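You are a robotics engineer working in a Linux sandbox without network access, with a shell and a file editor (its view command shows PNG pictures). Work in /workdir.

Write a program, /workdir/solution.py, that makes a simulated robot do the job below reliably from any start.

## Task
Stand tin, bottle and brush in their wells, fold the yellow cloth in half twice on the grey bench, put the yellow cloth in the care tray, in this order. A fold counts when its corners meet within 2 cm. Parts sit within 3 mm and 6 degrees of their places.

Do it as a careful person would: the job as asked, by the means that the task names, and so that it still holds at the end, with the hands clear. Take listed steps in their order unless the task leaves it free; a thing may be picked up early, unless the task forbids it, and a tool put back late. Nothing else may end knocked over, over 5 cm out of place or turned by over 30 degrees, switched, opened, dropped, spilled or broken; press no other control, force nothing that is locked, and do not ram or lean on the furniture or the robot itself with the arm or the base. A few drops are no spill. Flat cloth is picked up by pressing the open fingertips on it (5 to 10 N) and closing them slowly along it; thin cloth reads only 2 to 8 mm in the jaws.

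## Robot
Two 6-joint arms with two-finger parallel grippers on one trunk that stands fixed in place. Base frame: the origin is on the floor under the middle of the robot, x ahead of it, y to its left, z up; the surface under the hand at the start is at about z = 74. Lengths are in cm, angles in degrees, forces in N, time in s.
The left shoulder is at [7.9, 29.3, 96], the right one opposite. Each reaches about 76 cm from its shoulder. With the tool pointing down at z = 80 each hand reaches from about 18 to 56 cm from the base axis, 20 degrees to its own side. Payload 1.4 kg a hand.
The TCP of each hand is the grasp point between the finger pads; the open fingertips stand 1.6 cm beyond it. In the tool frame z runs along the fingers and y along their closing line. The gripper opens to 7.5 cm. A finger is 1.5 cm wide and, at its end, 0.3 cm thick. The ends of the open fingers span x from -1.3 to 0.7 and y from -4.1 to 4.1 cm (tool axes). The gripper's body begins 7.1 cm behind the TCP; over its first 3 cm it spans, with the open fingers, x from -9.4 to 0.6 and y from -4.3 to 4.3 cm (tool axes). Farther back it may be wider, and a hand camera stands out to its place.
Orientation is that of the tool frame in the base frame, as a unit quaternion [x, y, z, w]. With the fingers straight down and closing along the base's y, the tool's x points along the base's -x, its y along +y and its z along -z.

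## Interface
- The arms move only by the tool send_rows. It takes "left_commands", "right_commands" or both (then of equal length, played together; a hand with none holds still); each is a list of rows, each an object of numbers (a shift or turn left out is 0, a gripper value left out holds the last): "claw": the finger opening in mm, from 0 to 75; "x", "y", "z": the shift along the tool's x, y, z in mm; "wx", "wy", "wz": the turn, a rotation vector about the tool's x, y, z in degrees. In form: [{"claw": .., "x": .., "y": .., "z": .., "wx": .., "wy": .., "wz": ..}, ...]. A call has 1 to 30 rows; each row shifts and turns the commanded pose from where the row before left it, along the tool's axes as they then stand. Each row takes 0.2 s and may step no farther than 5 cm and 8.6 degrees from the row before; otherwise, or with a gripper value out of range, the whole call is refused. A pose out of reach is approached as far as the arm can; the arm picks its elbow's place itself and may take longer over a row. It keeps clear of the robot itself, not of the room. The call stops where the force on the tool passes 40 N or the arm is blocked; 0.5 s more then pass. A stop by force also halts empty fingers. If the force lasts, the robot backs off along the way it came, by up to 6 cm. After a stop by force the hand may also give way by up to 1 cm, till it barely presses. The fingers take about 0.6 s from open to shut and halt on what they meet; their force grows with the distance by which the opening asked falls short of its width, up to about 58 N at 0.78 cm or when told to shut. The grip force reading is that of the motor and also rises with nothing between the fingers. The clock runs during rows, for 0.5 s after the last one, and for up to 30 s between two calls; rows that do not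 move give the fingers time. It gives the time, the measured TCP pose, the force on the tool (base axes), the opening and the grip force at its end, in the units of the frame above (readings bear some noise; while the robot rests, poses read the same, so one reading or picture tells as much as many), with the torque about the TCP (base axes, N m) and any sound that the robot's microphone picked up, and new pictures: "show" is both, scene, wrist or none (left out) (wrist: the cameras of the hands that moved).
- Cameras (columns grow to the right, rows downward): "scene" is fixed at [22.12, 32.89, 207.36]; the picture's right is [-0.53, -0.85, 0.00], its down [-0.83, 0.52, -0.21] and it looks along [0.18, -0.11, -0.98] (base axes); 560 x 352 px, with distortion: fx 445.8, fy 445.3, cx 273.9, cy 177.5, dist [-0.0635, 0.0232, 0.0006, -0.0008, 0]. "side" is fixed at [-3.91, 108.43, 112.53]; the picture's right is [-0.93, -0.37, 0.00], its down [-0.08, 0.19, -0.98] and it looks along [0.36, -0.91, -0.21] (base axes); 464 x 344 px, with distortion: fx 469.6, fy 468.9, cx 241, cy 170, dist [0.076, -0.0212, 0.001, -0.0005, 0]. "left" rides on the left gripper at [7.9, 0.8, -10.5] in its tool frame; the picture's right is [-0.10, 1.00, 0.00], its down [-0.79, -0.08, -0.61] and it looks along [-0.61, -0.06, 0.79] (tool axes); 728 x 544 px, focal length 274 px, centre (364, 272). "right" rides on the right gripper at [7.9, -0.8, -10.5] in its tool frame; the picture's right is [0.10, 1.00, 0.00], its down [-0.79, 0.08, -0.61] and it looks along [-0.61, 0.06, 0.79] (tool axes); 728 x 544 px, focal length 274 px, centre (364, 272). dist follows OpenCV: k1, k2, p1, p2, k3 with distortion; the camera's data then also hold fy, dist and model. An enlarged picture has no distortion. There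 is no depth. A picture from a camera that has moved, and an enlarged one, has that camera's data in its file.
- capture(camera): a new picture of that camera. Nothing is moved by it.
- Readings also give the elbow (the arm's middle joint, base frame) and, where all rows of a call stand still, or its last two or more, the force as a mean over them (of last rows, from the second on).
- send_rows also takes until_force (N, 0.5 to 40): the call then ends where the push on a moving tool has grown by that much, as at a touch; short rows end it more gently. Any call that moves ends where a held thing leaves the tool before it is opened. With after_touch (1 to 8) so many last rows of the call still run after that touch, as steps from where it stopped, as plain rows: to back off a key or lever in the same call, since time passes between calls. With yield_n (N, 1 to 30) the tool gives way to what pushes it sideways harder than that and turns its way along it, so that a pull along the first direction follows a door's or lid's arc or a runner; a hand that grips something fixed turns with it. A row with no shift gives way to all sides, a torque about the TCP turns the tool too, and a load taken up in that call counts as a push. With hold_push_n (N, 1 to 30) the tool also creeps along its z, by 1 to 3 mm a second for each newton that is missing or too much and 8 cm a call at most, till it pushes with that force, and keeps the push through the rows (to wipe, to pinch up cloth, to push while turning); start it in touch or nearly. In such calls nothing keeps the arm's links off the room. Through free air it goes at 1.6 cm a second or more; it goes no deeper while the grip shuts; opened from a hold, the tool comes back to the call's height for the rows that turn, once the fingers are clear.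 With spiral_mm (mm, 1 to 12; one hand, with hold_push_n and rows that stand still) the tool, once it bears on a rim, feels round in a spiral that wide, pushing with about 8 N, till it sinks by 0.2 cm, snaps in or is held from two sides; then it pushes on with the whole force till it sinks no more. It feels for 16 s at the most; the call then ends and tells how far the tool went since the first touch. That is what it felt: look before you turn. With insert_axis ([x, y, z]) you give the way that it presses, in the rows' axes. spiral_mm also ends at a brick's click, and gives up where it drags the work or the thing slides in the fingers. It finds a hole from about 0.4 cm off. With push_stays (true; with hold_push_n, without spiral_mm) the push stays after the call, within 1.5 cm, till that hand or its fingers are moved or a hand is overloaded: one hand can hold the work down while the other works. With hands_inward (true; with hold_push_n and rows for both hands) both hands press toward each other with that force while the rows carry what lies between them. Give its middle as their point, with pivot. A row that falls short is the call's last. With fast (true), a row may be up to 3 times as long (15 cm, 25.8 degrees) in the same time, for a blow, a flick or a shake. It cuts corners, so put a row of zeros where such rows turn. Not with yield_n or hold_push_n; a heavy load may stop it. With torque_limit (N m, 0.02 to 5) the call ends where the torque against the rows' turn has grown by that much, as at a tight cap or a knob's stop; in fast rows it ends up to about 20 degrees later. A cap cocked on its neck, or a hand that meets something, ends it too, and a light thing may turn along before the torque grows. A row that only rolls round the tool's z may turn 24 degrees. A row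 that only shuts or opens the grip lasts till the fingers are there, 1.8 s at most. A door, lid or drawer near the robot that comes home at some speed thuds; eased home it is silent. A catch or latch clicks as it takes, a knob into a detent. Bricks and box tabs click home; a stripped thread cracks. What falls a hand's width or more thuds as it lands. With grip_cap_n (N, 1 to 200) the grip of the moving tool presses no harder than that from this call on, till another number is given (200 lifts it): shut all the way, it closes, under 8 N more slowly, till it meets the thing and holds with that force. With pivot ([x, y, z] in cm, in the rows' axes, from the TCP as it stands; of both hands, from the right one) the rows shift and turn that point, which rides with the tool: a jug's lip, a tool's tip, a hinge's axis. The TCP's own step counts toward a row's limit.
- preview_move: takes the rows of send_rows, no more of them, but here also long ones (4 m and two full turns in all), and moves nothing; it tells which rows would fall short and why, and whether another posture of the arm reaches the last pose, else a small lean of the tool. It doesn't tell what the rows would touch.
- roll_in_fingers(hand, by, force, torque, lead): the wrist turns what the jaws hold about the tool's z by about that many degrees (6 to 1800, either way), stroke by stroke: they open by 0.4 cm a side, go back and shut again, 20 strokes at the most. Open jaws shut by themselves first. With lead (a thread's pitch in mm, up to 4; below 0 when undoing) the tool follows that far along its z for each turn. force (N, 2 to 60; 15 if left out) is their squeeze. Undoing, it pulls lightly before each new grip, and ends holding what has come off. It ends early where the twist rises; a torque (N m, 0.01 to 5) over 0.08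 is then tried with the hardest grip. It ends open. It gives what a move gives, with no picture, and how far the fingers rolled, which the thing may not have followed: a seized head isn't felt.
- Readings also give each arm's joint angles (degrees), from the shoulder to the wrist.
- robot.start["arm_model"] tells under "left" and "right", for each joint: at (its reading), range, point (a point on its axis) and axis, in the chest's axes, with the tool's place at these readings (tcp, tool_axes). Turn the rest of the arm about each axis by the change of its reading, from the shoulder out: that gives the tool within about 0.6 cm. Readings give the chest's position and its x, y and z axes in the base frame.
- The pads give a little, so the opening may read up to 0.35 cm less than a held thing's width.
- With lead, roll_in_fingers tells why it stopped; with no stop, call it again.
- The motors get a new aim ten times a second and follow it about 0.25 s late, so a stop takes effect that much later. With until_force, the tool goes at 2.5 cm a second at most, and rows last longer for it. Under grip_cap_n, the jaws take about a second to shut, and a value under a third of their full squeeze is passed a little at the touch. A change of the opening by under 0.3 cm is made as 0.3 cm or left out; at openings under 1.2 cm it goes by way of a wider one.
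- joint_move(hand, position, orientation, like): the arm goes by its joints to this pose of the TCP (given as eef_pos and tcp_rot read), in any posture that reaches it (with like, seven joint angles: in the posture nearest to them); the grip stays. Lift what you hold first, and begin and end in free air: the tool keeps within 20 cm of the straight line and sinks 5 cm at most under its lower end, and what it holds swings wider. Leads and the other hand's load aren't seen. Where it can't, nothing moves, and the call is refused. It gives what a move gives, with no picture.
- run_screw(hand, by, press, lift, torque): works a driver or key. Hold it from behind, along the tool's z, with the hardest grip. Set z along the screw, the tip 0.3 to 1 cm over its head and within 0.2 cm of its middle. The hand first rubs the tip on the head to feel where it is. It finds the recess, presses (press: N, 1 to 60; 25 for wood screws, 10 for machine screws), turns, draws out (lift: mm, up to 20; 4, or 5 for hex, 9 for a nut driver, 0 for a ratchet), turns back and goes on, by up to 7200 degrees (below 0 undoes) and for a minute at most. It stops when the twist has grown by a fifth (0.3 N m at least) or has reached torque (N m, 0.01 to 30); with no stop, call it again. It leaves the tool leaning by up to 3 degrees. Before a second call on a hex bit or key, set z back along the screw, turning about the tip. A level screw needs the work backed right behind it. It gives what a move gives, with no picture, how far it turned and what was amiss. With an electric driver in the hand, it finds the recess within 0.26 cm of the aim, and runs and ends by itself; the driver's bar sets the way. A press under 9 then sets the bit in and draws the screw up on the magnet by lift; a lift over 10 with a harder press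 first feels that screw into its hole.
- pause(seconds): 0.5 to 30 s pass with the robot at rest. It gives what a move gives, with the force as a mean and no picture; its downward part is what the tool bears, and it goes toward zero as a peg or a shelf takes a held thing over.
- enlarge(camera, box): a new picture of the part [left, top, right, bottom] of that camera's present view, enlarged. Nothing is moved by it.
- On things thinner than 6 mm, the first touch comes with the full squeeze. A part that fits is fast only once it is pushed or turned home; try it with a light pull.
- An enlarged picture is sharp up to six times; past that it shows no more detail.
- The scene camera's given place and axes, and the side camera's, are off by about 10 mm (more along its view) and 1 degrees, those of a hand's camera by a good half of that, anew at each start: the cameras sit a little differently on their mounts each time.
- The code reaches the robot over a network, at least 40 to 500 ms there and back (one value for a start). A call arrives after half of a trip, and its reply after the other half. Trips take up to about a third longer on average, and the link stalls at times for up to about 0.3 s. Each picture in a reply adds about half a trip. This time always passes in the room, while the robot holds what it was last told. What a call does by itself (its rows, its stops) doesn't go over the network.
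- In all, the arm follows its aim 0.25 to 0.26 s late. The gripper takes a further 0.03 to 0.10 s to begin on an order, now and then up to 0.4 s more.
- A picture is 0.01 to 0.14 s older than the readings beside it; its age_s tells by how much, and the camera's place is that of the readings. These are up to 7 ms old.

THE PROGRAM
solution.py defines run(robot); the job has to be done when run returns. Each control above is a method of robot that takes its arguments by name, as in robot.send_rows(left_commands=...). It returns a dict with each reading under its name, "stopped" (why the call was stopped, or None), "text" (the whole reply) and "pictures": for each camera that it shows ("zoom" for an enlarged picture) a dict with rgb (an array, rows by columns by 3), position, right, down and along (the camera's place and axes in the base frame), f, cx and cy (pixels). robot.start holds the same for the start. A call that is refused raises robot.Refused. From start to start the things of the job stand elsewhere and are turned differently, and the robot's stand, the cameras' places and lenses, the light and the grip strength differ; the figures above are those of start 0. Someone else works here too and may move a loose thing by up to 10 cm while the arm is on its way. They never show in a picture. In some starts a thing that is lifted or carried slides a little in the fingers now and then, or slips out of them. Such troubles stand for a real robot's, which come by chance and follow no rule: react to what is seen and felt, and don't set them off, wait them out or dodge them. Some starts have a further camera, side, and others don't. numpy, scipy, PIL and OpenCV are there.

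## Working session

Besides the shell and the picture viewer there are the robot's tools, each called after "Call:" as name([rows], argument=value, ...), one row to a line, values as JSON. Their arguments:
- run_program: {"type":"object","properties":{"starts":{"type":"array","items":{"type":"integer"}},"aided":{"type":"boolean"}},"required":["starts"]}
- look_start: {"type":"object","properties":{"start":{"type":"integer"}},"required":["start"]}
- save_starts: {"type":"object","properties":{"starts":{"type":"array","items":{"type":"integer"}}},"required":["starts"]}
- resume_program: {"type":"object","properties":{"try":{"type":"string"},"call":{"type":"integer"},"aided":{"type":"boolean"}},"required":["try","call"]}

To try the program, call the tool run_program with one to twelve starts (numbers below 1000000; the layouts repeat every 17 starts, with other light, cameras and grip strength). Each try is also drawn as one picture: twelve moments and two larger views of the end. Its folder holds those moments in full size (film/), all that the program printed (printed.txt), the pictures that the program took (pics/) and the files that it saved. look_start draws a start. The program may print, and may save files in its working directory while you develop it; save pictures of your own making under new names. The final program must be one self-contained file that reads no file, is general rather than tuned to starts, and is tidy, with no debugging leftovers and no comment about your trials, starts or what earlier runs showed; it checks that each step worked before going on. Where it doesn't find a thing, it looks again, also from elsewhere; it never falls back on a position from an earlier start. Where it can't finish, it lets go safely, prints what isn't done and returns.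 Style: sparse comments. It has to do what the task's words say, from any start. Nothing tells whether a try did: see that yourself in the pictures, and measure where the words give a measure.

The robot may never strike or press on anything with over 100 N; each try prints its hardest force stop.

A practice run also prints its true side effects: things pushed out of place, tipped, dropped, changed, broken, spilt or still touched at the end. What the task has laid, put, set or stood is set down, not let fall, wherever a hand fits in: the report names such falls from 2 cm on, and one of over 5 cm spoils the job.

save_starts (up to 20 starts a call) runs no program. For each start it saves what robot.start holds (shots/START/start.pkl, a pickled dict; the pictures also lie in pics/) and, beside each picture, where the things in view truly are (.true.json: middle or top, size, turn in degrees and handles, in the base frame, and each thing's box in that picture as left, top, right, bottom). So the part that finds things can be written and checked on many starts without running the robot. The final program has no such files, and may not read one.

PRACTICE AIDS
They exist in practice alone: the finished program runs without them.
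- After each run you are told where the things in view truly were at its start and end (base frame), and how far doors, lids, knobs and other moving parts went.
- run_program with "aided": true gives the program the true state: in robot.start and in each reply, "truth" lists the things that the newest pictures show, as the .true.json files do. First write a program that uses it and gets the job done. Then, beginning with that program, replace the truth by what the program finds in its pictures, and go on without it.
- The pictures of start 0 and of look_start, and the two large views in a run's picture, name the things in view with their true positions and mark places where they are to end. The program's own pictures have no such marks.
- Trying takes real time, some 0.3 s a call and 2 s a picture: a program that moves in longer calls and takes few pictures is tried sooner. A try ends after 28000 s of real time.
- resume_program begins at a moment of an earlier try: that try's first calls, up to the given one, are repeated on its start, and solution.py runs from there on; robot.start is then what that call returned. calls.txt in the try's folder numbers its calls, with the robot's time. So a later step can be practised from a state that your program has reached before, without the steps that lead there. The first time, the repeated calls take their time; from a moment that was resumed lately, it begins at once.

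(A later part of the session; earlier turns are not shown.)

```bash
cd /workdir; wc -l src/*.py; cat src/a_geometry.py src/d_arm.py src/e_rig.py
```

```text
  103 src/a_geometry.py
  161 src/b_pictures.py
   73 src/c_tray.py
  204 src/d_arm.py
  198 src/e_rig.py
  120 src/f_parts.py
  265 src/g_handling.py
   87 src/h_cloth.py
  465 src/i_folding.py
 1676 total
"""Stands tin, bottle and brush in their wells, folds the cloth twice and lays it in the tray.

Lengths are in cm and angles in degrees. Poses are 4x4 matrices in a frame in which the bench is
level at BENCH. The cameras and the arms are calibrated against the tray while the program runs.
"""
import itertools

import cv2
import numpy as np
from scipy.ndimage import map_coordinates
from scipy.optimize import least_squares
from scipy.spatial.transform import Rotation

BENCH = 74.0
UP = np.array([0.0, 0.0, 1.0])


class Unfinished(Exception):
    """A step could not be done."""


# ---------------------------------------------------------------- geometry

def turn(vector):
    return cv2.Rodrigues(np.radians(np.asarray(vector, float)))[0]


def turn_vector(matrix):
    return Rotation.from_matrix(matrix).as_rotvec(degrees=True)


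def frame(rotation=np.eye(3), place=(0, 0, 0)):
    pose = np.eye(4)
    pose[:3, :3], pose[:3, 3] = rotation, place
    return pose


def inverse(pose):
    return frame(pose[:3, :3].T, -pose[:3, :3].T @ pose[:3, 3])


def apply(pose, points):
    return np.asarray(points, float) @ pose[:3, :3].T + pose[:3, 3]


def about(pivot, change):
    """A turn by change[:3] about the pivot, then a shift by change[3:]."""
    rotation = turn(change[:3])
    return frame(rotation, pivot - rotation @ pivot + change[3:])


def change_of(pivot, pose):
    return np.r_[turn_vector(pose[:3, :3]), apply(pose, pivot) - pivot]


def shifted(pose, shift):
    return frame(place=shift) @ pose


def between(first, second, share):
    rotation = first[:3, :3] @ turn(share * turn_vector(first[:3, :3].T @ second[:3, :3]))
    return frame(rotation, first[:3, 3] + share * (second[:3, 3] - first[:3, 3]))


def flat(x, y, yaw=0.0, z=BENCH):
    return frame(turn([0, 0, yaw]), [x, y, z])


def on_bench(point, height=0.0):
    return np.r_[point[:2], BENCH + height]


def pointing(yaw, lean=0.0):
    """The tool's rotation with the fingers down, leaning forward about their closing line."""
    return turn([0, 0, yaw]) @ turn([0, -lean, 0]) @ np.diag([-1.0, 1.0, -1.0])


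def bearing(vector):
    return float(np.degrees(np.arctan2(vector[1], vector[0])))


def heading(angle):
    return np.array([np.cos(np.radians(angle)), np.sin(np.radians(angle))])


def wrap(angle, period=360.0):
    return (angle + period / 2) % period - period / 2


def norm(vector):
    return float(np.linalg.norm(vector))


def unit(vectors):
    vectors = np.asarray(vectors, float)
    return vectors / np.maximum(np.linalg.norm(vectors, axis=-1, keepdims=True), 1e-9)


def nearest_rotation(matrix):
    left, _, right = np.linalg.svd(matrix)
    return left @ right


# ---------------------------------------------------------------- the arms

FINGERTIP = np.array([0.1, 0.0, 1.6])
FINGER_BACK = np.array([[0.65, 0.31, 1.3], [0.64, 0.74, -1.1], [0.65, 2.355, -5.0]])
FINGER_FRONT = np.array([[-0.74, 0, 1.3], [-1.98, 0, -0.2], [-3.12, 0, -2.2], [-4.03, 0, -3.6]])
FINGER_END = np.array([[0.64, 0.1, 1.6], [0.64, 0.2, 1.6]])
MOUNT_DOUBT = np.array([0.5, 0.5, 0.5, 0.35, 0.35, 0.9])


def tip_pose(point, rotation):
    """The tool pose that puts the middle of the fingertips at this point."""
    return frame(rotation, np.asarray(point) - rotation @ FINGERTIP)


def tip_of(pose):
    return apply(pose, FINGERTIP)


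def finger_edges(opening):
    model = []
    for side in (-1, 1):
        mirror = np.array([1, side, 1])
        for line, outward, count in ((FINGER_BACK, (0, 1, 0), 9), (FINGER_FRONT, (0, -1, 0), 4), (FINGER_END, UP, 4)):
            line = (line + [0, opening / 2, 0]) * mirror
            for start, end in zip(line, line[1:]):
                points = np.linspace(start, end, count + 2)[1:-1]
                model.append(edges(points, unit(end - start), outward * mirror, (0.15, 0.15, 0.15)))
    return np.concatenate(model)


def hand_blocks(opening):
    """Convex pieces that cover the gripper, in the tool's frame."""
    blocks = [np.array([[x, y, z] for x in (-9.5, 0.9) for y in (-6.3, 6.3) for z in (-5.4, -14)])]
    tip = [[0.85, -0.15, 1.8], [0.85, 0.5, 1.8], [-0.8, -0.15, 1.8], [-0.8, 0.5, 1.8]]
    waist = [[0.85, -0.15, -1.1], [0.85, 0.95, -1.1], [-2.8, -0.15, -1.1], [-2.8, 0.95, -1.1]]
    root = [[0.85, -0.15, -6.0], [0.85, 3.0, -6.0], [-6.2, -0.15, -6.0], [-6.2, 3.0, -6.0]]
    for piece in (tip + waist, waist + root):
        blocks += [(np.array(piece) + [0, opening / 2, 0]) * [1, side, 1] for side in (-1, 1)]
    return blocks


class Arm:
    """One arm's geometry, and how its true pose differs from the pose that it reads."""

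    # Joint offsets, the base's turn and shift, and the camera's turn and shift on its mount.
    USUAL = np.r_[np.zeros(6), 0.1, -0.7, 0.1, 0, 0, -0.2, np.zeros(6)]
    DOUBT = np.r_[0.5, 0.6, 0.6, 4.0, 2.0, 3.0, 0.25, 0.6, 1.5, 3.0, 3.0, 0.6]
    PLAY = np.array([0.15, 0.15, 0.15, 0.2, 0.2, 0.2])
    SAG = np.array([0, 0, 0, 0.07, 0.1, 0])
    # How far each joint stays behind its aim by friction.
    LAG = np.array([0.15, 1.1, 0.65, 0.55, 0.65, 0.5])

    def __init__(self, name, start):
        self.name, self.side = name, 1.0 if name == "left" else -1.0
        self.foot = np.array(start["arm_model"][name]["point"][0]) + start["chest position"]
        self.shoulder_height = start["arm_model"][name]["point"][1][2] + start["chest position"][2]
        self.update(start)
        self.restart(self.read)
        self.mount = inverse(self.read) @ stated_pose(start["pictures"][name])
        self.errors = self.USUAL.copy()
        self.mount_guess, self.mount_weight = np.zeros(6), np.diag(1 / MOUNT_DOUBT)
        self.sightings = []

    def update(self, reply):
        self.read = frame(Rotation.from_quat(reply[self.name + "_tcp_rot"]).as_matrix(), reply[self.name + "_eef_pos"])
        self.opening = reply[self.name + "_grip_width"]
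        self.force = np.array(reply[self.name + "_ft_force"])
        self.torque = np.array(reply[self.name + "_ft_torque"])

    def restart(self, read, sure=True):
        """Takes the robot's aim to be this pose. The goal is where the reading is meant to be."""
        self.aim, self.goal, self.lead, self.sure = read, read, np.zeros(6), sure

    def joints(self, pose):
        """The six joints' angles, axes and places for a tool pose as read."""
        wrist, along = apply(pose, [-4.43, 0, -16.6]), pose[:3, 2]
        swing = bearing(wrist - self.foot)
        ahead, across = np.r_[heading(swing), 0], np.r_[heading(swing + 90), 0]
        nose = unit(np.cross(along, across))
        knuckle = wrist + 7.4 * np.cross(nose, across)
        shoulder = np.r_[self.foot[:2] + 2.0 * ahead[:2], self.shoulder_height]
        out, up = (knuckle - shoulder) @ ahead, knuckle[2] - shoulder[2]
        bend = np.arccos(np.clip((out ** 2 + up ** 2 - 26.4 ** 2 - 25.22 ** 2) / (2 * 26.4 * 25.22), -1, 1))
        lift = np.arctan2(out, up) - np.arctan2(25.22 * np.sin(bend), 26.4 + 25.22 * np.cos(bend))
        elbow = shoulder + 26.4 * (np.sin(lift) * ahead + np.cos(lift) * UP)
        pitch = np.arctan2(-nose[2], nose @ ahead) + np.pi - lift - bend
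        roll = np.arctan2(-pose[:3, 0] @ np.cross(nose, along), -pose[:3, 0] @ nose)
        angles = np.degrees([np.radians(swing), lift, bend, pitch, np.arcsin(along @ across), roll])
        angles += [0, 0, 13.76, -13.76, 0, 0]
        return angles, [UP, across, across, across, nose, -along], [self.foot, shoulder, elbow, knuckle, wrist, wrist]

    def angles(self, pose):
        return self.joints(pose)[0]

    def turned(self, pose, angles, sag=np.zeros(6)):
        """The pose after the joints have turned by these angles, and given way to the hand's weight."""
        _, axes, places = self.joints(pose)
        weight, total = apply(pose, [-4.2, 0, -12.5]), np.eye(4)
        for axis, place, angle, give in zip(axes, places, angles, sag):
            lever = weight - place
            total = total @ about(place, np.r_[axis * (angle + give * (lever[0] * axis[1] - lever[1] * axis[0])), 0, 0, 0])
        return total @ pose

    def as_true(self, read, errors):
        return about(self.foot, errors[6:12]) @ self.turned(read, errors[:6], self.SAG)

    @property
    def pose(self):
        return self.as_true(self.read, self.errors)

    @property
    def camera_on_tool(self):
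        return self.mount @ about(np.zeros(3), self.errors[12:])

    def as_read(self, pose):
        read = pose
        for _ in range(3):
            read = read @ inverse(self.as_true(read, self.errors)) @ pose
        return frame(nearest_rotation(read[:3, :3]), read[:3, 3])

    def reaches(self, pose, margin=1.0):
        swing, lift, bend, pitch, yaw, roll = self.angles(self.as_read(pose))
        return (22 + 14 * margin < bend < 174 - 6 * margin and abs(pitch) < 87 - 5 * margin
                and abs(roll) < 116 - 8 * margin and abs(yaw) < 60 and lift > -40 and abs(swing) < 100)

    def aim_for(self, pose):
        """The aim that brings the tool on to this true pose, each joint being led against its friction."""
        read = self.as_read(pose)
        self.lead = np.clip(self.lead + 4 * (self.angles(read) - self.angles(self.goal)), -self.LAG, self.LAG)
        self.goal = read
        return self.turned(read, self.lead)

    def corrected_aim(self):
        """The aim that takes out what each joint still misses of the goal."""
        miss = self.angles(self.goal) - self.angles(self.read)
        way = np.sign(miss)
        lead = way * np.clip(way * (self.lead + miss), 0.6 * self.LAG, self.LAG + 1.0)
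        self.lead = np.where(np.abs(miss) > 0.1, lead, self.lead)
        return self.turned(self.goal, self.lead)

    def miss(self):
        """How far the tool is from its goal, in cm and in degrees."""
        change = change_of(self.read[:3, 3], self.goal @ inverse(self.read))
        return norm(change[3:]), norm(change[:3])

    def row_to(self, aim):
        step = inverse(self.aim) @ aim
        share = min(1.0, 4.9 / max(norm(step[:3, 3]), 1e-9), 8.5 / max(norm(turn_vector(step[:3, :3])), 1e-9))
        step = between(np.eye(4), step, share)
        self.aim = self.aim @ step
        values = np.r_[10 * step[:3, 3], turn_vector(step[:3, :3])]
        return dict(zip(("x", "y", "z", "wx", "wy", "wz"), values.round(4).tolist()))

    def arc_to(self, pose):
        """The path to a pose along which all joints turn evenly."""
        angles = self.angles(self.as_read(pose)) - self.angles(self.goal)
        return [self.as_true(self.turned(self.goal, share * angles), self.errors) for share in (0.2, 0.4, 0.6, 0.8)] + [pose]

    def toward(self, place):
        return bearing(np.asarray(place)[:2] - self.foot[:2])

    def fit_fingers(self, view, opening):
        """Finds the camera's place on its mount from the outline of the fingers."""
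        view.pose = np.eye(4)
        model, pivot = finger_edges(opening), self.mount[:3, 3]
        fits = []
        for x, y, z in np.mgrid[-0.5:0.6:0.5, -0.5:0.6:0.5, -1.4:1.5:1.4].reshape(3, -1).T:
            guess = inverse(self.mount @ frame(place=[x, y, z]))
            fits.append(Fit(view, guess, lambda eye: model, [0.6] * 3 + [1.0] * 3, (14, 9, 6, 4, 3, 3), pivot))
        best = max(fits, key=lambda fit: fit.hits)
        if best.share < 0.6:
            return False
        self.mount_guess = change_of(np.zeros(3), inverse(self.mount) @ inverse(best.pose))
        self.mount_weight = np.diag(1 / np.array([0.2, 0.3, 0.3, 0.06, 0.06, 0.08]))
        self.calibrate()
        return True

    def add_sighting(self, read, camera, fit, guess, pivot):
        """Notes where a fit of the tray puts the camera at this reading."""
        _, axes, places = self.joints(read)
        to_tray = inverse(guess)
        play = np.array([change_of(pivot, to_tray @ about(place, np.r_[axis * angle, 0, 0, 0]) @ guess)
                         for axis, place, angle in zip(axes, places, self.PLAY)])
        spread = np.linalg.inv(fit.information + 1e-3 * np.eye(6)) + play.T @ play + 0.03 ** 2 * np.eye(6)
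        self.sightings.append((read, camera, guess, pivot, np.linalg.cholesky(np.linalg.inv(spread)).T))
        self.calibrate()

    def calibrate(self):
        def misses(errors):
            on_tool = self.mount @ about(np.zeros(3), errors[12:])
            out = [(errors - self.USUAL)[:12] / self.DOUBT, self.mount_weight @ (errors[12:] - self.mount_guess)]
            for read, camera, tray, pivot, weight in self.sightings[:6] + self.sightings[6:][-6:]:
                expected = self.as_true(read, errors) @ on_tool
                out.append(weight @ change_of(pivot, inverse(tray) @ expected @ inverse(camera) @ tray))
            return np.concatenate(out)

        self.errors = least_squares(misses, self.errors, loss="soft_l1", f_scale=2.5, max_nfev=4).x


def stated_pose(picture):
    axes = np.array([picture["right"], picture["down"], picture["along"]], float).T
    return frame(nearest_rotation(axes), picture["position"])


# ---------------------------------------------------------------- moving and looking

class Rig:
    """The robot, moved along paths of true poses."""

    def __init__(self, robot):
        self.robot = robot
        self.arms = self.left, self.right = Arm("left", robot.start), Arm("right", robot.start)
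        self.tray = self.overhead = None

    def note(self, reply):
        for arm in self.arms:
            arm.update(reply)

    def play(self, aims, openings=None, **options):
        """Sends the arms through their aims and openings, row by row. Returns why it stopped, or None."""
        for first in range(0, len(next(iter(aims.values()))), 30):
            commands = {}
            for arm, poses in aims.items():
                rows = [arm.row_to(pose) for pose in poses[first:first + 30]]
                for row, opening in zip(rows, (openings or {}).get(arm, [])[first:]):
                    row["claw"] = round(10 * float(opening), 2)
                commands[arm.name + "_commands"] = rows
            reply = self.robot.send_rows(**commands, **options)
            self.note(reply)
            if reply["stopped"]:
                for arm in aims:
                    arm.restart(arm.read)
                return reply["stopped"]
        return None

    def move(self, paths, step=3.0, rest=3, opening=None, **options):
        """Moves the arms in step along straight lines through their lists of poses."""
        aims = {arm: [] for arm in paths}
        last = {arm: arm.as_true(arm.goal, arm.errors) for arm in paths}
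        for poses in zip(*paths.values()):
            changes = [inverse(last[arm]) @ pose for arm, pose in zip(paths, poses)]
            count = max(max(norm(c[:3, 3]) / step, norm(turn_vector(c[:3, :3])) / 6.5) for c in changes)
            for arm, pose in zip(paths, poses):
                shares = np.linspace(0, 1, int(count) + 2)[1:]
                aims[arm] += [arm.aim_for(between(last[arm], pose, share)) for share in shares]
                last[arm] = pose
        aims = {arm: poses + poses[-1:] * rest for arm, poses in aims.items()}
        return self.play(aims, None if opening is None else {arm: [opening] for arm in paths}, **options)

    def settle(self, arms, near=0.15, level=0.35, tries=4):
        """Brings the tools to their goals, to so many cm and degrees."""
        for _ in range(tries):
            off = [arm for arm in arms if (np.array(arm.miss()) > (near, level)).any()]
            if not off or self.play({arm: [arm.corrected_aim()] * 3 for arm in off}):
                break

    def grip(self, arms, openings, **options):
        """Sets the fingers to these openings, one after the other."""
        return self.play({arm: [arm.aim] * len(openings) for arm in arms}, {arm: openings for arm in arms}, **options)

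    def jump(self, arm, pose):
        """Goes through free air by the joints, which also makes the robot's aim known."""
        read = arm.as_read(pose)
        swing, lift, bend, pitch, yaw, roll = arm.angles(read)
        like = [-arm.side * swing, lift, 0.0, bend, pitch, 90 + arm.side * yaw, arm.side * roll]
        try:
            self.note(self.robot.joint_move(hand=arm.name, position=read[:3, 3].tolist(), like=[float(a) for a in like],
                                            orientation=Rotation.from_matrix(read[:3, :3]).as_quat().tolist()))
        except self.robot.Refused:
            self.move({arm: arm.arc_to(pose)}, step=4.0)
            return
        arm.restart(read)
        self.play({arm: [read] * 2})

    def look(self, arm):
        view = View(self.robot.capture(camera=arm.name)["pictures"][arm.name], arm.pose @ arm.camera_on_tool)
        for block in hand_blocks(arm.opening):
            view.hide(block, arm.pose)
        return view

    def overview(self, middle, half):
        """An enlarged view, from the scene camera, of the bench around a place."""
        picture, pose = self.overhead
        whole = View(picture, pose)
        around = whole.pixels(middle + half * np.c_[heading(np.arange(0, 360, 30)).T, np.zeros(12)])
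        box = np.r_[np.clip(around.min(0), 0, whole.size - 20), np.clip(around.max(0), 20, whole.size)]
        return View(self.robot.enlarge(camera="scene", box=[int(v) for v in box])["pictures"]["zoom"], pose)

    def sight_tray(self, arm, view):
        """Calibrates the arm on the tray in this view, and corrects the view's pose."""
        eye = apply(inverse(self.tray), view.pose[:3, 3])
        doubt = np.array([4.0, 4.0, 4.0, 2.5, 2.5, 1.2]) / (1 + len(arm.sightings[:5]))
        guess = self.tray if len(arm.sightings) > 4 else align_tray(view, self.tray, eye, doubt)
        fit = Fit(view, guess, tray_edges, [2, 2, 2, 1, 1, 1], (12, 8, 5, 3, 3), eye)
        if fit.hits < 120 or fit.share < 0.45:
            return False
        view.pose = self.tray @ inverse(fit.pose) @ view.pose
        arm.add_sighting(arm.read, view.pose, fit, self.tray, eye)
        return True


def within_reach(arm, place, yaw, lean, roll=0.0):
    """The pose nearest to this one that the arm reaches, by leaning more or else staying short."""
    inward = unit(np.r_[arm.foot[:2] - place[:2], 0])
    for short in np.arange(0, 40, 2.0):
        for extra in np.arange(0, max(36 - lean, 1), 5.0):
            pose = frame(pointing(yaw, lean + extra) @ turn([roll, 0, 0]), place + short * inward)
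            if arm.reaches(pose):
                return pose
    raise Unfinished("no pose within the %s arm's reach" % arm.name)


def carried(arm, rotation, point):
    """The pose with the fingertips at this point that leans least from this rotation to be in reach."""
    axis = np.r_[heading(arm.toward(point) + 90), 0]
    for margin in (1.0, 0.2):
        for lean in sorted(np.arange(-20, 51, 2.5), key=lambda lean: abs(lean - 0.1)):
            pose = tip_pose(point, turn(-lean * axis) @ rotation)
            if arm.reaches(pose, margin):
                return pose
    raise Unfinished("a place is out of the %s arm's reach" % arm.name)


def park(rig, arm):
    swing = 70 if arm is rig.left else -35
    pose = frame(pointing(swing, 10), np.r_[arm.foot[:2] + 23 * heading(swing), BENCH + 22])
    if norm(arm.pose[:3, 3] - pose[:3, 3]) > 4:
        rig.jump(arm, pose)


def locate_tray(rig):
    for attempt in range(3):
        picture = rig.robot.capture(camera="scene")["pictures"]["scene"]
        matrix = np.array([[picture["f"], 0, picture["cx"]], [0, picture.get("fy", picture["f"]), picture["cy"]], [0, 0, 1]])
        square = np.array([matrix[0], [0, picture["f"], picture["cy"]], matrix[2]])
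        straight = cv2.undistort(np.asarray(picture["rgb"]), matrix, np.array(picture.get("dist", np.zeros(5))), None, square)
        view = View(dict(picture, rgb=straight), stated_pose(picture))
        fit = Fit(view, search_tray(view), tray_edges, [1, 1, 3, 1, 1, 1], (5, 4, 3, 2, 2))
        if fit.share > 0.3:
            rig.tray = flat(*fit.pose[:2, 3], bearing(fit.pose[:3, 0]))
            rig.overhead = picture, rig.tray @ inverse(fit.pose) @ view.pose
            return
        for arm in rig.arms:
            park(rig, arm)
    raise Unfinished("the tray was not found")


def find_tray_again(rig):
    for arm in rig.arms:
        park(rig, arm)
    view = rig.overview(rig.tray[:3, 3], 35)
    fit = Fit(view, search_tray(view), tray_edges, [0.3, 0.3, 3, 1, 1, 0.2], (9, 6, 4, 3, 3))
    if fit.share < 0.3:
        raise Unfinished("the tray was not found")
    rig.tray = flat(*fit.pose[:2, 3], bearing(fit.pose[:3, 0]))


def tray_in(rig, view):
    """The tray's pose as a hand's camera sees it from close by, or None."""
    eye = apply(inverse(rig.tray), view.pose[:3, 3])

    def best_from(guess):
        starts = [guess @ flat(*step * axis, 0, 0) for axis in np.eye(2) for step in (-1.2, -0.6, 0.6, 1.2)] + [guess]
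        return max((Fit(view, start, tray_edges, [0.7, 0.7, 1, 0.5, 0.5, 0.3], (12, 8, 5, 3, 3), eye) for start in starts),
                   key=lambda fit: fit.hits)

    fit = best_from(rig.tray)
    if fit.share < 0.75:
        guess = align_tray(view, rig.tray, np.zeros(3), np.array([0.2, 0.2, 4, 2, 2, 0.1]))
        fit = max(fit, best_from(guess), key=lambda fit: fit.hits)
    if fit.hits < 40 or fit.share < 0.55:
        return None
    if norm((fit.pose - rig.tray)[:2, 3]) > 0.9:
        rig.tray = flat(*fit.pose[:2, 3], bearing(fit.pose[:3, 0]))
    return fit.pose


# Poses for calibration: the tool's place from the tray's middle, its yaw, lean and roll.
SURVEY = {
    "right": [(-8, -5, 20, 10, 25, 0), (-5, -12, 15, 65, 15, 8), (4, -6, 15, 5, 25, -8), (-6, 4, 15, -35, 20, 0),
              (-12, -8, 14, 15, 35, 0), (0, -6, 14, -10, 0, 0), (-4, -6, 17, 40, 30, -6), (-8, -2, 15, -15, 20, 8)],
    "left": [(-6, 8, 20, -55, 30, 0), (-12, 10, 14, -30, 35, 8), (2, 12, 14, -100, 25, -8), (-14, -2, 15, 0, 25, 0),
             (-2, 22, 12, -85, 30, 0), (-12, 16, 11, -10, 5, 0), (-6, 10, 16, -70, 30, 6), (-10, 6, 14, -20, 25, -6)],
}


def survey(rig, arm):
    """Calibrates an arm from pictures of the tray and of its own fingers."""
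    brightest = None
    for x, y, height, yaw, lean, roll in SURVEY[arm.name]:
        rig.jump(arm, within_reach(arm, rig.tray[:3, 3] + [x, y, height], yaw, lean, roll))
        view = rig.look(arm)
        rig.sight_tray(arm, view)
        brightest = view.rgb if brightest is None else np.maximum(brightest, view.rgb)
        if len(arm.sightings) == 6:
            break
    if len(arm.sightings) < 4:
        raise Unfinished("the %s arm could not be calibrated" % arm.name)
    view.rgb, view.hidden = brightest, np.zeros_like(view.hidden)
    arm.fit_fingers(view, arm.opening)
```

```bash
cd /workdir; cat src/h_cloth.py; cat dev/dbg.py dev/c1.py dev/y1.py
```

```text
# ---------------------------------------------------------------- seeing the cloth and the bench

def outlines(view, mask, blocked, z):
    """The outlines of a mask's patches on a level, largest first, without their blocked parts."""
    mask = cv2.morphologyEx((mask & (view.hidden == 0)).astype(np.uint8), cv2.MORPH_OPEN, np.ones((3, 3), np.uint8))
    contours = cv2.findContours(mask, cv2.RETR_EXTERNAL, cv2.CHAIN_APPROX_NONE)[0]
    blocked = np.pad((view.hidden | blocked)[1:-1, 1:-1], 1, constant_values=1)
    blocked = cv2.dilate(blocked, np.ones((5, 5), np.uint8))
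    patches = []
    for contour in sorted(contours, key=cv2.contourArea, reverse=True)[:5]:
        pixels = contour[blocked[contour[:, 0, 1], contour[:, 0, 0]] == 0, 0]
        points = view.on_level(pixels, z)
        points = points[(apply(inverse(view.pose), points)[:, 2] > 0) & (np.abs(points[:, :2] - (45, 15)) < 55).all(1)]
        if len(points) > 30:
            points[:, 2] = BENCH
            patches.append(points[np.unique(np.rint(points / 0.15), axis=0, return_index=True)[1]])
    return patches


def cloth_patches(view, height=0.15):
    return outlines(view, is_yellow(view.rgb), False, BENCH + height)


def cloth_outline(view, height=0.15):
    return (cloth_patches(view, height) + [np.zeros((0, 3))])[0]


def fit_side(outline, start, end, width):
    """The straight part of an outline near a line, as a point and a direction, or None."""
    middle, along = (start + end) / 2, unit(end - start)
    across = np.cross(UP, along)
    run, off = (outline - middle) @ along, (outline - middle) @ across
    near = (np.abs(run) < norm(end - start) / 2) & (np.abs(off) < width)
    run, off = run[near], off[near]
    if len(run) < 12:
        return None
    slopes, offsets = np.mgrid[-0.3:0.31:0.02, -width:width:0.1].reshape(2, -1)
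    votes = np.maximum(1 - ((off - slopes[:, None] * run - offsets[:, None]) / 0.35) ** 2, 0).sum(1)
    best = (votes * (1 - np.abs(slopes))).argmax()
    close = np.abs(off - slopes[best] * run - offsets[best]) < 0.4
    if close.sum() < 12 or np.ptp(run[close]) < 2:
        return None
    slope, offset = np.polyfit(run[close], off[close], 1)
    return middle + offset * across, unit(along + slope * across)


def crossing(first, second):
    (point, along), (other, way) = first, second
    return point + along * np.cross(other - point, way)[2] / np.cross(along, way)[2]


def bench_edge(view, start, end, width):
    """The bench's edge near a line, as a point and a direction, or None."""
    cloth = cv2.dilate(is_yellow(view.rgb).astype(np.uint8), np.ones((7, 7), np.uint8))
    patches = outlines(view, (view.rgb.min(-1) > 0.52) | (cloth > 0), cloth, BENCH)
    return fit_side(patches[0], start, end, width) if patches else None


def cloth_corner(view, guess, outward, radius, height=0.15):
    """The cloth's outermost corner near a guess, or None."""
    outline = cloth_outline(view, height)
    near = outline[np.linalg.norm(outline - guess, axis=1) < radius]
    if len(near) < 15:
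        return None
    corner = near[(near @ outward).argmax()]
    around = outline[np.linalg.norm(outline - corner, axis=1) < 2.5] - corner
    aside = around @ np.cross(UP, outward)
    return corner if aside.min() < -1 and aside.max() > 1 and (around @ outward).max() < 0.2 else None


class Sheet:
    """A four-sided outline. Its corners are near left, near right, far right and far left, seen along a bearing."""

    def __init__(self, outline, ahead=0.0):
        box = cv2.boxPoints(cv2.minAreaRect(outline[:, :2].astype(np.float32))).astype(float)
        order = np.argsort([(bearing(corner - box.mean(0)) - 90 - ahead) % 360 for corner in box])
        box = np.c_[box, np.full(4, BENCH)][order]
        sides = [fit_side(outline, start, end, 2.0) or (start, unit(end - start))
                 for start, end in zip(box, np.roll(box, -1, 0))]
        self.corners = a, b, c, d = np.array([crossing(sides[k - 1], sides[k]) for k in range(4)])
        self.middle, self.outline = self.corners.mean(0), outline
        self.length, self.width = norm(b + c - a - d) / 2, norm(c + d - a - b) / 2
        self.right = unit(b + c - a - d)
        self.far = np.cross(UP, self.right)

    def measures(self, length, width, within):
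        return abs(self.length - length) < within and abs(self.width - width) < within
# ---- development aids
import pickle as _pk, time as _time
np.set_printoptions(precision=2, suppress=True, linewidth=220)
_T0 = _time.time()
def LOG(*a):
    with open('dbg.txt', 'a') as f: print(*a, file=f)
class Spy:
    def __init__(s, robot):
        s.r = robot; s.start = robot.start; s.Refused = robot.Refused; s.n = 0; s.truth = {t['name']: t for t in robot.start.get('truth', [])}; s.clock = 0
    def __getattr__(s, name):
        def call(**kw):
            t = _time.time(); r = getattr(s.r, name)(**kw); s.n += 1; s.last = r
            for x in r.get('truth', []): s.truth[x['name']] = x
            s.clock = r.get('clock', s.clock)
            hs = [h for h in ('left', 'right') if h + '_commands' in kw or kw.get('hand') == h]
            LOG('  #%d %s t=%.1f real=%.1f' % (s.n, name, s.clock, _time.time() - t), {k: (len(v) if k.endswith('commands') else v) for k, v in kw.items() if k not in ('position', 'orientation', 'like')},
                *['%s p=%s F=%s T=%s w=%.2f g=%.0f' % (h[0], r[h + '_eef_pos'], r[h + '_ft_force'], r[h + '_ft_torque'], r[h + '_grip_width'], r[h + '_gripper_force']) for h in hs], r.get('stopped') or '')
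            return r
        return call
_add = Arm.add_sighting
def _add2(self, read, camera, fit, guess, pivot):
    e = self.as_true(read, self.errors) @ self.camera_on_tool
    tcp = self.as_true(read, self.errors)[:3, 3]
    LOG('sighting', self.name, len(self.sightings), 'hits', fit.hits, 'share %.2f' % fit.share, 'predicted miss', change_of(tcp, camera @ inverse(e)))
    _add(self, read, camera, fit, guess, pivot)
Arm.add_sighting = _add2
def TW(rig):
    if not hasattr(rig, 'TW'):
        O = np.array(rig.robot.truth['care tray']['top']) + [0, -7.2, -0.6]
        rig.TW = rig.tray @ inverse(flat(O[0], O[1]))
    return rig.TW
def true_corners(rig):
    return apply(TW(rig), rig.robot.truth['yellow cloth']['own_corners'])
def zoom(rig, cam, P, half):
    P = apply(inverse(TW(rig)), P)
    if cam not in rig.robot.start['pictures']: return
    p = rig.robot.start['pictures'][cam]; q = np.array([p['right'], p['down'], p['along']]) @ (np.array(P) - p['position'])
    u = q[:2] / q[2] * p['f'] + [p['cx'], p['cy']]; H, W = p['rgb'].shape[:2]; a = half * p['f'] / q[2]; c = a * H / W
    u = np.clip(u, [a, c], [W - a, H - c])
    return rig.robot.enlarge(camera=cam, box=[int(u[0] - a), int(u[1] - c), int(u[0] + a), int(u[1] + c)])
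def tips(arm):
    return apply(arm.pose, [[0.1, s * (arm.opening / 2 + 0.15), 1.6] for s in (-1, 1)])
def setup(robot, arms='rl'):
    robot = Spy(robot); rig = Rig(robot)
    locate_tray(rig)
    if robot.truth: TW(rig)
    park(rig, rig.left)
    for arm in (rig.right, rig.left):
        if arm.name[0] in arms: survey(rig, arm)
        if arm is rig.right: park(rig, arm)
    return rig
def guarded(f):
    def run(robot):
        import traceback
        try: f(robot)
        except Unfinished as why: LOG('UNFINISHED', why)
        except Exception: LOG('UNFINISHED crash', traceback.format_exc())
    return run
KEYS = [(28.5, 45.5), (37, 31), (38.0, 37.8), (37, 33), (37.5, 35.1), (38, 27), (34, 36), (37, 25), (33, 30), (34.3, 29.8), (38, 41), (40, 28), (24.7, 28.8), (33, 44), (32, 34), (34, 38), (42, 27)]
def layout(robot):
    c = np.array([t for t in robot.start['truth'] if t['name'] == 'yellow cloth'][0]['own_corners'][0][:2])
    return int(np.argmin(np.linalg.norm(np.array(KEYS) - c, axis=1)))
RIG = []
def r1(a): return np.round(np.asarray(a, float), 1).ravel().tolist()
def TC(shot=None):
    rig = RIG[0]; C = true_corners(rig)
    if shot: zoom(rig, shot if shot in rig.robot.start['pictures'] else 'scene', C.mean(0) * [1, 1, 0] + [0, 0, max(C[:, 2].mean(), 77)], 18); C = true_corners(rig)
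    if not hasattr(rig, 'o'): rig.o = np.argsort([(bearing(c - C.mean(0)) - 90) % 360 for c in C])
    return C[rig.o]
def rel(C, ref, way): return r1(np.array([(C - ref) @ way, (C - ref) @ np.cross(UP, way), C[..., 2] - BENCH]).T)
def wrapf(name, after=None, before=None):
    f = globals()[name]
    def g(*a, **k):
        b = before(*a) if before else None
        r = f(*a, **k)
        if after: LOG(name.upper(), after(r, b, *a))
        return r
    globals()[name] = g
def mx(C): return 'max %.1f' % max(norm(a - b) for a in C for b in C)
def _cc(r, b, view, guess, *a):
    if r is None: return 'None'
    C = TC(); d = np.linalg.norm((C - r)[:, :2], axis=1); return [(int(i), r1((r - C[i])[:2]), r1(C[i, 2] - BENCH)) for i in np.argsort(d)[:2] if d[i] < 3]
wrapf('cloth_corner', _cc)
wrapf('find_edge', lambda r, b, rig, g, o, *a: r1((r - rig.tray[:3, 3] - [-24.5, 73.5, 0]) @ o))
wrapf('find_cloth', lambda r, b, rig: (r1((r.corners - TC())[:2, :2]), r1([r.length, r.width])))
wrapf('take_corners', lambda r, b, rig, c: (r is not None, rig.left.opening, rig.right.opening, [rel(C, tip_of(a.pose), AHEAD) for a, C in zip(rig.arms, TC('side'))]))
def g1(C): return r1(C[0] - C[3]), r1(C[1] - C[2])
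wrapf('lay_in_two', lambda r, b, rig, *a: (r is not None, g1(TC('side'))))
def sdir(C): return 'dir %.0f' % bearing(C[1] + C[2] - C[0] - C[3])
def _drag(r, b, rig, point, way, distance):
    C0, n0 = b; C = TC('side'); went = (tip_of(rig.left.pose) - point) @ way
    return 'F %s L %s' % (DRAG_FORCE, DRAG_LEAN), 'want %.1f went %.1f' % (distance, went), 'got', r1((C - C0).mean(0)[:2]), 'way %.0f' % bearing(way), sdir(C), g1(C)
wrapf('drag', _drag, lambda rig, *a: (TC(), rig.robot.n))
wrapf('pull_to_edge', lambda r, b, rig, *a: (sdir(TC('side')), 'seen %.0f' % bearing(r[1]), 'corner', r1(TC()[3] - [0, rig.tray[1, 3] + 73.5, BENCH]), g1(TC())))
wrapf('bring_to_edge', lambda r, b, rig, *a: ('true over', r1((TC()[[0, 3]] - [0, rig.tray[1, 3] + 73.5, BENCH])[:, 1:]), 'seen %.1f' % (r[0].corners[0, 1] - crossing(r[1], (r[0].corners[0], LEFT))[1]), 'dir %.0f' % bearing(r[0].right), r1([r[0].length, r[0].width]), g1(TC())))
wrapf('take_end', lambda r, b, rig, s, e: ('lean', r, 'w', rig.left.opening, 'tool', r1(apply(inverse(rig.left.pose), TC('side')[[0, 3]]) - FINGERTIP)))
def _down(rig, point, way, *a):
    C = TC('side'); F = on_bench(C[1:3].mean(0)); LOG('DOWN2', 'held', rel(C[[0, 3]], F, way), 'free', rel(C[1:3], F, way), 'tip', rel(tip_of(rig.left.pose), F, way), 'dir %.0f' % bearing(way))
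wrapf('let_end_go', None, _down)
def stack(way, shot='side'):
    C = TC(shot); return 'TL,TR,BL', rel(C[[0, 1, 3]], on_bench(C[2]), way), mx(C)
wrapf('lay_in_four', lambda r, b, rig, *a: stack(r[1]))
wrapf('take_crease', lambda r, b, rig, arm, p, i, *a: (r is not None, arm.opening, stack(-i) if arm is rig.right else g1(TC('side'))))
wrapf('lay_in_tray', lambda r, b, rig, *a: (park(rig, rig.right), stack(-LEFT, 'scene'), 'at', r1(apply(inverse(rig.tray), TC().mean(0))))[1:])
def begin(robot):
    k = layout(robot); rig = setup(robot); rig.k = k; RIG.append(rig); TC(); return rig, k
@guarded
def run(robot):
    global END_INSET, LIFT, SLANT, PULL, DRAG_LEAN, SKEW
    rig, k = begin(robot)
    PULL = k % 2 == 0; END_INSET = (5, 6.5)[k // 2 % 2]; LIFT = (17, 8)[k // 4 % 2]; SLANT = 40; DRAG_LEAN = (0, -8)[k // 2 % 2]; SKEW = (12, 20)[k // 4 % 2]
    LOG('V', k, PULL, END_INSET, LIFT, DRAG_LEAN, SKEW)
    do_cloth(rig)
```

```bash
cd /workdir; ls runs | tr '\n' ' '; ls runs/020 | head -20; ls runs/020/* | head -12; ls -t dev/*.py | head -60 | tr '\n' ' '; cat dev/sum.sh
```

```text
002_start0 003_start0 004_start0 005_start0 006_start0 007_start0 007_start11 007_start13 007_start2 007_start6 007_start9 008_start0 008_start4 008_start9 009_start0 009_start9 010_start0 010_start12 010_start2 010_start4 011_start0 011_start1 011_start10 011_start11 011_start2 011_start3 011_start4 011_start5 011_start6 011_start7 011_start8 011_start9 012_start0 012_start1 012_start10 012_start11 012_start2 012_start3 012_start4 012_start5 012_start6 012_start7 012_start8 012_start9 013_start0 013_start1 013_start10 013_start11 013_start2 013_start3 013_start4 013_start5 013_start6 013_start7 013_start8 013_start9 014_start0 014_start9 015_start0 015_start1 015_start10 015_start11 015_start2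 015_start3 015_start4 015_start5 015_start6 015_start7 015_start8 015_start9 016_start0 016_start1 016_start12 016_start13 016_start14 016_start2 016_start3 016_start6 016_start7 016_start9 017_start0 017_start1 017_start10 017_start11 017_start2 017_start3 017_start4 017_start5 017_start6 017_start7 017_start8 017_start9 018_start0 018_start1 018_start2 019_start0 019_start1 019_start5 020_start0 020_start1 020_start10 020_start11 020_start2 020_start3 020_start4 020_start5 020_start6 020_start7 020_start8 020_start9 021_start0 021_start1 021_start10 021_start11 021_start2 021_start3 021_start4 021_start5 021_start6 021_start7 021_start8 021_start9 022_start0 022_start1 022_start13 022_start16 022_start2 022_start9 023_start0 023_start1 023_start13 023_start16 023_start2 023_start9 024_start0 025_start1 025_start10 025_start11 025_start12 025_start13 025_start14 025_start3 025_start4 025_start5 025_start6 025_start7 025_start8 026_start1 026_start20 026_start21 026_start26 026_start27 026_start29 026_start30 026_start32 026_start33 026_start5 026_start7 026_start8 027_start1 027_start20 027_start21 027_start26 027_start33 027_start34 027_start36 027_start40 027_start5 027_start8 028_start1 028_start20 028_start21 028_start26 028_start33 028_start34 028_start41 028_start5 029_start0 029_start1 029_start10 029_start11 029_start2 029_start3 029_start4 029_start5 029_start6 029_start7 029_start8 029_start9 030_start0 030_start1 030_start10 030_start11 030_start2 030_start3 030_start4 030_start5 030_start6 030_start7 030_start8 030_start9 031_start0 031_start1 031_start4 031_start6 031_start9 032_start1 032_start11 032_start2 032_start3 032_start4 032_start6 032_start8 032_start9 033_start1 033_start14 033_start3 033_start4 033_start6 033_start9 034_start1 034_start13 034_start14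 034_start3 034_start4 034_start6 034_start8 034_start9 035_start0 035_start1 035_start13 035_start14 035_start16 035_start2 035_start3 035_start4 035_start6 035_start7 035_start8 035_start9 dev/v8.py dev/y1.py dev/c1.py dev/v7.py dev/v6.py dev/v5.py dev/x15.py dev/cl8.py dev/x16.py dev/t25.py dev/cl6.py dev/x14.py dev/cl7.py dev/v4.py dev/p2.py dev/v3.py dev/v2.py dev/v1.py dev/t21.py dev/dbg.py dev/base.py dev/t24.py dev/t22.py dev/t23.py dev/t20.py dev/t19.py dev/ld.py dev/p1.py dev/x13.py dev/x12.py dev/cl5.py dev/x11.py dev/t18.py dev/x10.py dev/cl4.py dev/t17.py dev/x9.py dev/x8.py dev/cl3.py dev/t16.py dev/x7.py dev/cl1.py dev/x6.py dev/cl2.py dev/x5.py dev/pick.py dev/x4.py dev/cl0.py dev/last.py dev/x3.py dev/x2.py dev/x1.py dev/t15.py dev/t14.py dev/t13.py dev/t12.py dev/t11.py dev/t10.py dev/t9.py dev/t8.py #!/bin/bash
# sum.sh run pattern [starts]
r=$1; p=$2; shift; shift
ss="$@"; [ -z "$ss" ] && ss=$(ls -d runs/${r}_start* | sed 's/.*start//' | sort -n)
for s in $ss; do echo "== $s"; grep -E "$p" runs/${r}_start$s/dbg.txt | sed -e "s/  */ /g; s/'//g" | cut -c1-170; donels: cannot access 'runs/020': No such file or directory
ls: cannot access 'runs/020/*': No such file or directory
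```

```bash
cd /workdir; ls runs/020_start0 runs/029_start0; for r in 020 021 029; do echo "#### $r"; tail -n 22 runs/${r}_start0/solution.py 2>/dev/null| cut -c1-220; done; head -c 1200 runs/020_start0/printed.txt; grep -v '^  #' runs/029_start1/dbg.txt | grep -v sighting | cut -c1-220 | head
```

```text
runs/020_start0:
calls.txt
dbg.txt
film
film.png
pics
printed.txt
solution.py

runs/029_start0:
calls.txt
dbg.txt
film
film.png
pics
printed.txt
solution.py
#### 020
    L, R = rig.left, rig.right; K = find_cloth(rig, middle, 24); C = true_corners(rig)[rig.o]
    o = on_bench(C[[1, 2]].mean(0)); u = unit(on_bench(C[[0, 3]].mean(0)) - o); v = np.cross(u, UP); width = np.sort((K - o) @ v)[2:].mean(); LOG('strip width', width)
    def outer(mean=True):
        C = true_corners(rig)[rig.o][[1, 2]]
        return C if not mean else C.mean(0) + v * ((C @ v).min() - (C @ v).mean())
    def crease_held(mean=True):
        C = true_corners(rig)[rig.o][[1, 2]]
        return np.zeros((0, 3)) if not mean else C.mean(0) + v * width
    def crease_free(mean=True):
        C = true_corners(rig)[rig.o][[0, 3]]
        return np.zeros((0, 3)) if not mean else C.mean(0) + np.r_[heading(V['dir2'] - 90), 0] * width
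    way = np.r_[heading(V['dir2']), 0]
    near = np.array([max(rig.tray[0, 3] - 24.5 + 3, 28), max(rig.tray[1, 3] + 18 + 4, -3) + 7.5, BENCH])
    zfold(rig, '2', {L: outer, R: crease_held}, {L: corner(rig, 0, 3), R: crease_free}, near, V['dir2'], V['S2'], 2)
@guarded
def run(robot):
    k = layout(robot); rig = setup(robot)
    S1 = dict(kind='side', depth=(3.4, 3.9, 2.6)[k % 3], gap=0.7, rise=0.2, follow=(1, 0.5)[k // 3 % 2], inset=(2.0, 3.0)[k // 6 % 2], force=6, pace=1, hem=0, h=1.6, open=3.5, rfollow=1)
    S2 = dict(kind='side', depth=(3.4, 3.9)[k % 2], gap=0.7, rise=0.75, follow=(0.8, 0.3)[k // 2 % 2], inset=(2.0, 3.0)[k // 6 % 2], force=6, pace=1, hem=0, h=1.9, open=3.5, rfollow=1)
    V = dict(S1=S1, S2=S2, dir1=-35, dir2=0); LOG('V', V)
    slide(rig, V)
    fold_two(rig, V, fold_one(rig, V))
#### 021
    P = level_pose(L, (left + right) / 2 + V['at'] * inw + 0.3 * UP, bearing(e))
    approach(rig, {L: P}, W, 7); rig.look(L)
    p = Press(rig, {L: P}, V['force'])
    t = tips(L); t = t[np.argsort(t @ e)]; LOG('tips down', L.name, 'z %.2f rise %.2f' % (t[0, 2], t[1, 2] - t[0, 2]), (tip_of(L.pose) - tip_of(P))[:2], L.force, L.torque)
    p.anchor(); p.shut(V['pace']); C = truth(rig, 'gather')[rig.o][order]
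    LOG('GATHER2', ((C - C0) @ e).round(1), ((C - C0) @ inw).round(1), 'hand', (tip_of(L.pose) - tip_of(P))[:2].round(1), 'w', L.opening)
    p.rise(4)
    if L.opening < 0.1: raise Unfinished('no grip')
    way = np.array([0, -1., 0])
    end = np.array([max(rig.tray[0, 3] - 24.5 + 4, 28) + V['at'], max(rig.tray[1, 3] + 18 + 4, -3) + W / 2, BENCH])
    Ch, Cd = lay(rig, p, {L: end}, way, -bearing(inw), 15.3 - W / 2, 30)
    release(rig, (L,), way, W / 2 + 2, 2.0); C = truth(rig, 'fold2')[rig.o]
    g = lambda C, ax: (C[order][:, ax] - C[:, ax].mean()).round(1).tolist()
    LOG('GAPS2', 'hang z', g(Ch, 2), 'x', g(Ch, 0), 'end y', g(C, 1), 'x', g(C, 0), 'z', g(C, 2), 'max %.1f' % max(norm(a - b) for a in C for b in C))
@guarded
def run(robot):
    k = layout(robot); rig = setup(robot)
    S1 = dict(kind='end', depth=3.7, gap=(0.7, -0.6)[k // 6 % 2], rise=(0.12, 0.0)[k // 6 % 2], follow=1, inset=3.0, force=7, pace=1, hem=(3.0, 2.4), h=1.8, open=4.0, rfollow=1, leans=(10, 15, 20, 25, 30, 35))
    if k >= 6: S1['depth'] = 4.6; S1['hem'] = (3.6, 3.2)
    V = dict(S1=S1, W2=7.4, at=(3.0, 5.0, 7.0)[k % 3], force=(6, 12)[k // 3 % 2], pace=2); LOG('V', V)
    slide(rig, V)
    fold_two(rig, V, fold_one(rig, V))
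#### 029
        go(rig, [at(end, 0, 1.3)], step=0.6); rig.settle(arms, 0.15, 1.0, 2)
        p = Rest(rig, at(end, 0, 0.8), S['pin']); truth(rig, 'down'); LOG('DOWN2', 'held', rel(T(HELD), F, way), 'free', rel(T(FREE), F, way), 'tip', rel(tip_of(L.pose), F, way))
        p.anchor(); p.fingers([0.5, 1.3], 0.3 * way); p.fingers(list(np.arange(1.65, S['depth'] + S['gap'] + 0.2, 0.35)), 0.175 * way)
        truth(rig, 'open'); LOG('OPEN2', 'held', rel(T(HELD), F, way), 'free', rel(T(FREE), F, way))
        p.rise(6); rig.look(L)
    else:
        go(rig, [at(end, 6, 8.5), at(end, 1.5, 5), at(end, -0.8, 4), at(end, 0, S['h'])], step=1.0); rig.settle(arms, 0.15, 1.0, 2)
        truth(rig, 'down'); LOG('DOWN2', 'held', rel(T(HELD), F, way), 'free', rel(T(FREE), F, way), 'tip', rel(tip_of(L.pose), F, way))
        let_go(rig, {a: way for a in arms}, dict(open=6.5, rfollow=1))
    for a in arms: rig.move({a: [carried(a, a.pose[:3, :3], on_bench(tip_of(a.pose), 10) + 5 * a.side * across)]}); park(rig, a)
    C = truth(rig, 'fold2', False)
    LOG('GAPS2', 'held', rel(T(HELD), F, way), 'free', rel(T(FREE), F, way), 'max %.1f' % max(norm(a - b) for a in C for b in C))
@guarded
def run(robot):
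    k = layout(robot); rig = setup(robot)
    S1 = dict(kind='end', depth=3.7, gap=0.7, rise=0.12, follow=1, inset=(2.0, 2.6)[k % 2], force=7, pace=1, hem=(3.0, 1.9), h=1.8, open=4.0, rfollow=1, leans=(10, 15, 20, 25, 30, 35))
    depth, gap = [(6.3, -0.8), (7.9, -0.8), (7.9, -1.6)][k % 3]
    S2 = dict(depth=depth, gap=gap, rise=0, follow=1, inset=2.0, insetR=2.5, force=7, pace=1, leans=(25, 30, 35), dir=10, drag=17, release=('pinned', 'free')[k // 3 == 2], over=1.5, pin=5, h=2.4)
    V = dict(S1=S1); LOG('V', k, S1['inset'], S2)
    slide(rig, V)
    fold_one(rig, V)
    fold_two(rig, S2, turn_strip(rig, 30))
V 1 2.6 {'depth': 7.9, 'gap': -0.8, 'rise': 0, 'follow': 1, 'inset': 2.0, 'insetR': 2.5, 'force': 7, 'pace': 1, 'leans': (25, 30, 35), 'dir': 10, 'drag': 17, 'release': 'pinned', 'over': 1.5, 'pin': 5, 'h': 2.4}
slide end [array([ 0.44, -0.  ,  0.01]), array([0.56, 0.54, 0.31])] [2.9 0.6 5.3] [3.1 2.2 6. ]
slid [32.78 26.16 74.1  34.   -3.94 74.1  64.21 -3.62 74.1  63.19 26.68 74.1 ]
SLID wanted [-5.43 -3.91] [-4.88 -4.31] got [-4.81 -3.89 -4.01 -3.79]
tips down left lean 10 [-1.    3.66] [73.85 73.94] [-1.   0.1  6.6]
tips down right lean 10 [-0.84  3.84] [74.12 74.24] [-0.2  0.4  5.8]
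   fingers 2.63 [(array([-0.16, -0.04,  0.01]), np.float64(7.8)), (array([-0.33, -0.03, -0.01]), np.float64(7.5))]
   fingers 1.5799999999999996 [(array([-0.28, -0.08,  0.04]), np.float64(6.2)), (array([-0.12,  0.18,  0.03]), np.float64(6.7))]
lift [34.98 25.95 77.9  36.31 -3.55 77.6  63.21 -2.92 74.1  61.29 27.38 74.1 ]
TAKE1 0 w 0.23 0.22 [[-0.5, 2.3, 3.9], [-0.4, -2.3, 3.6]]
```

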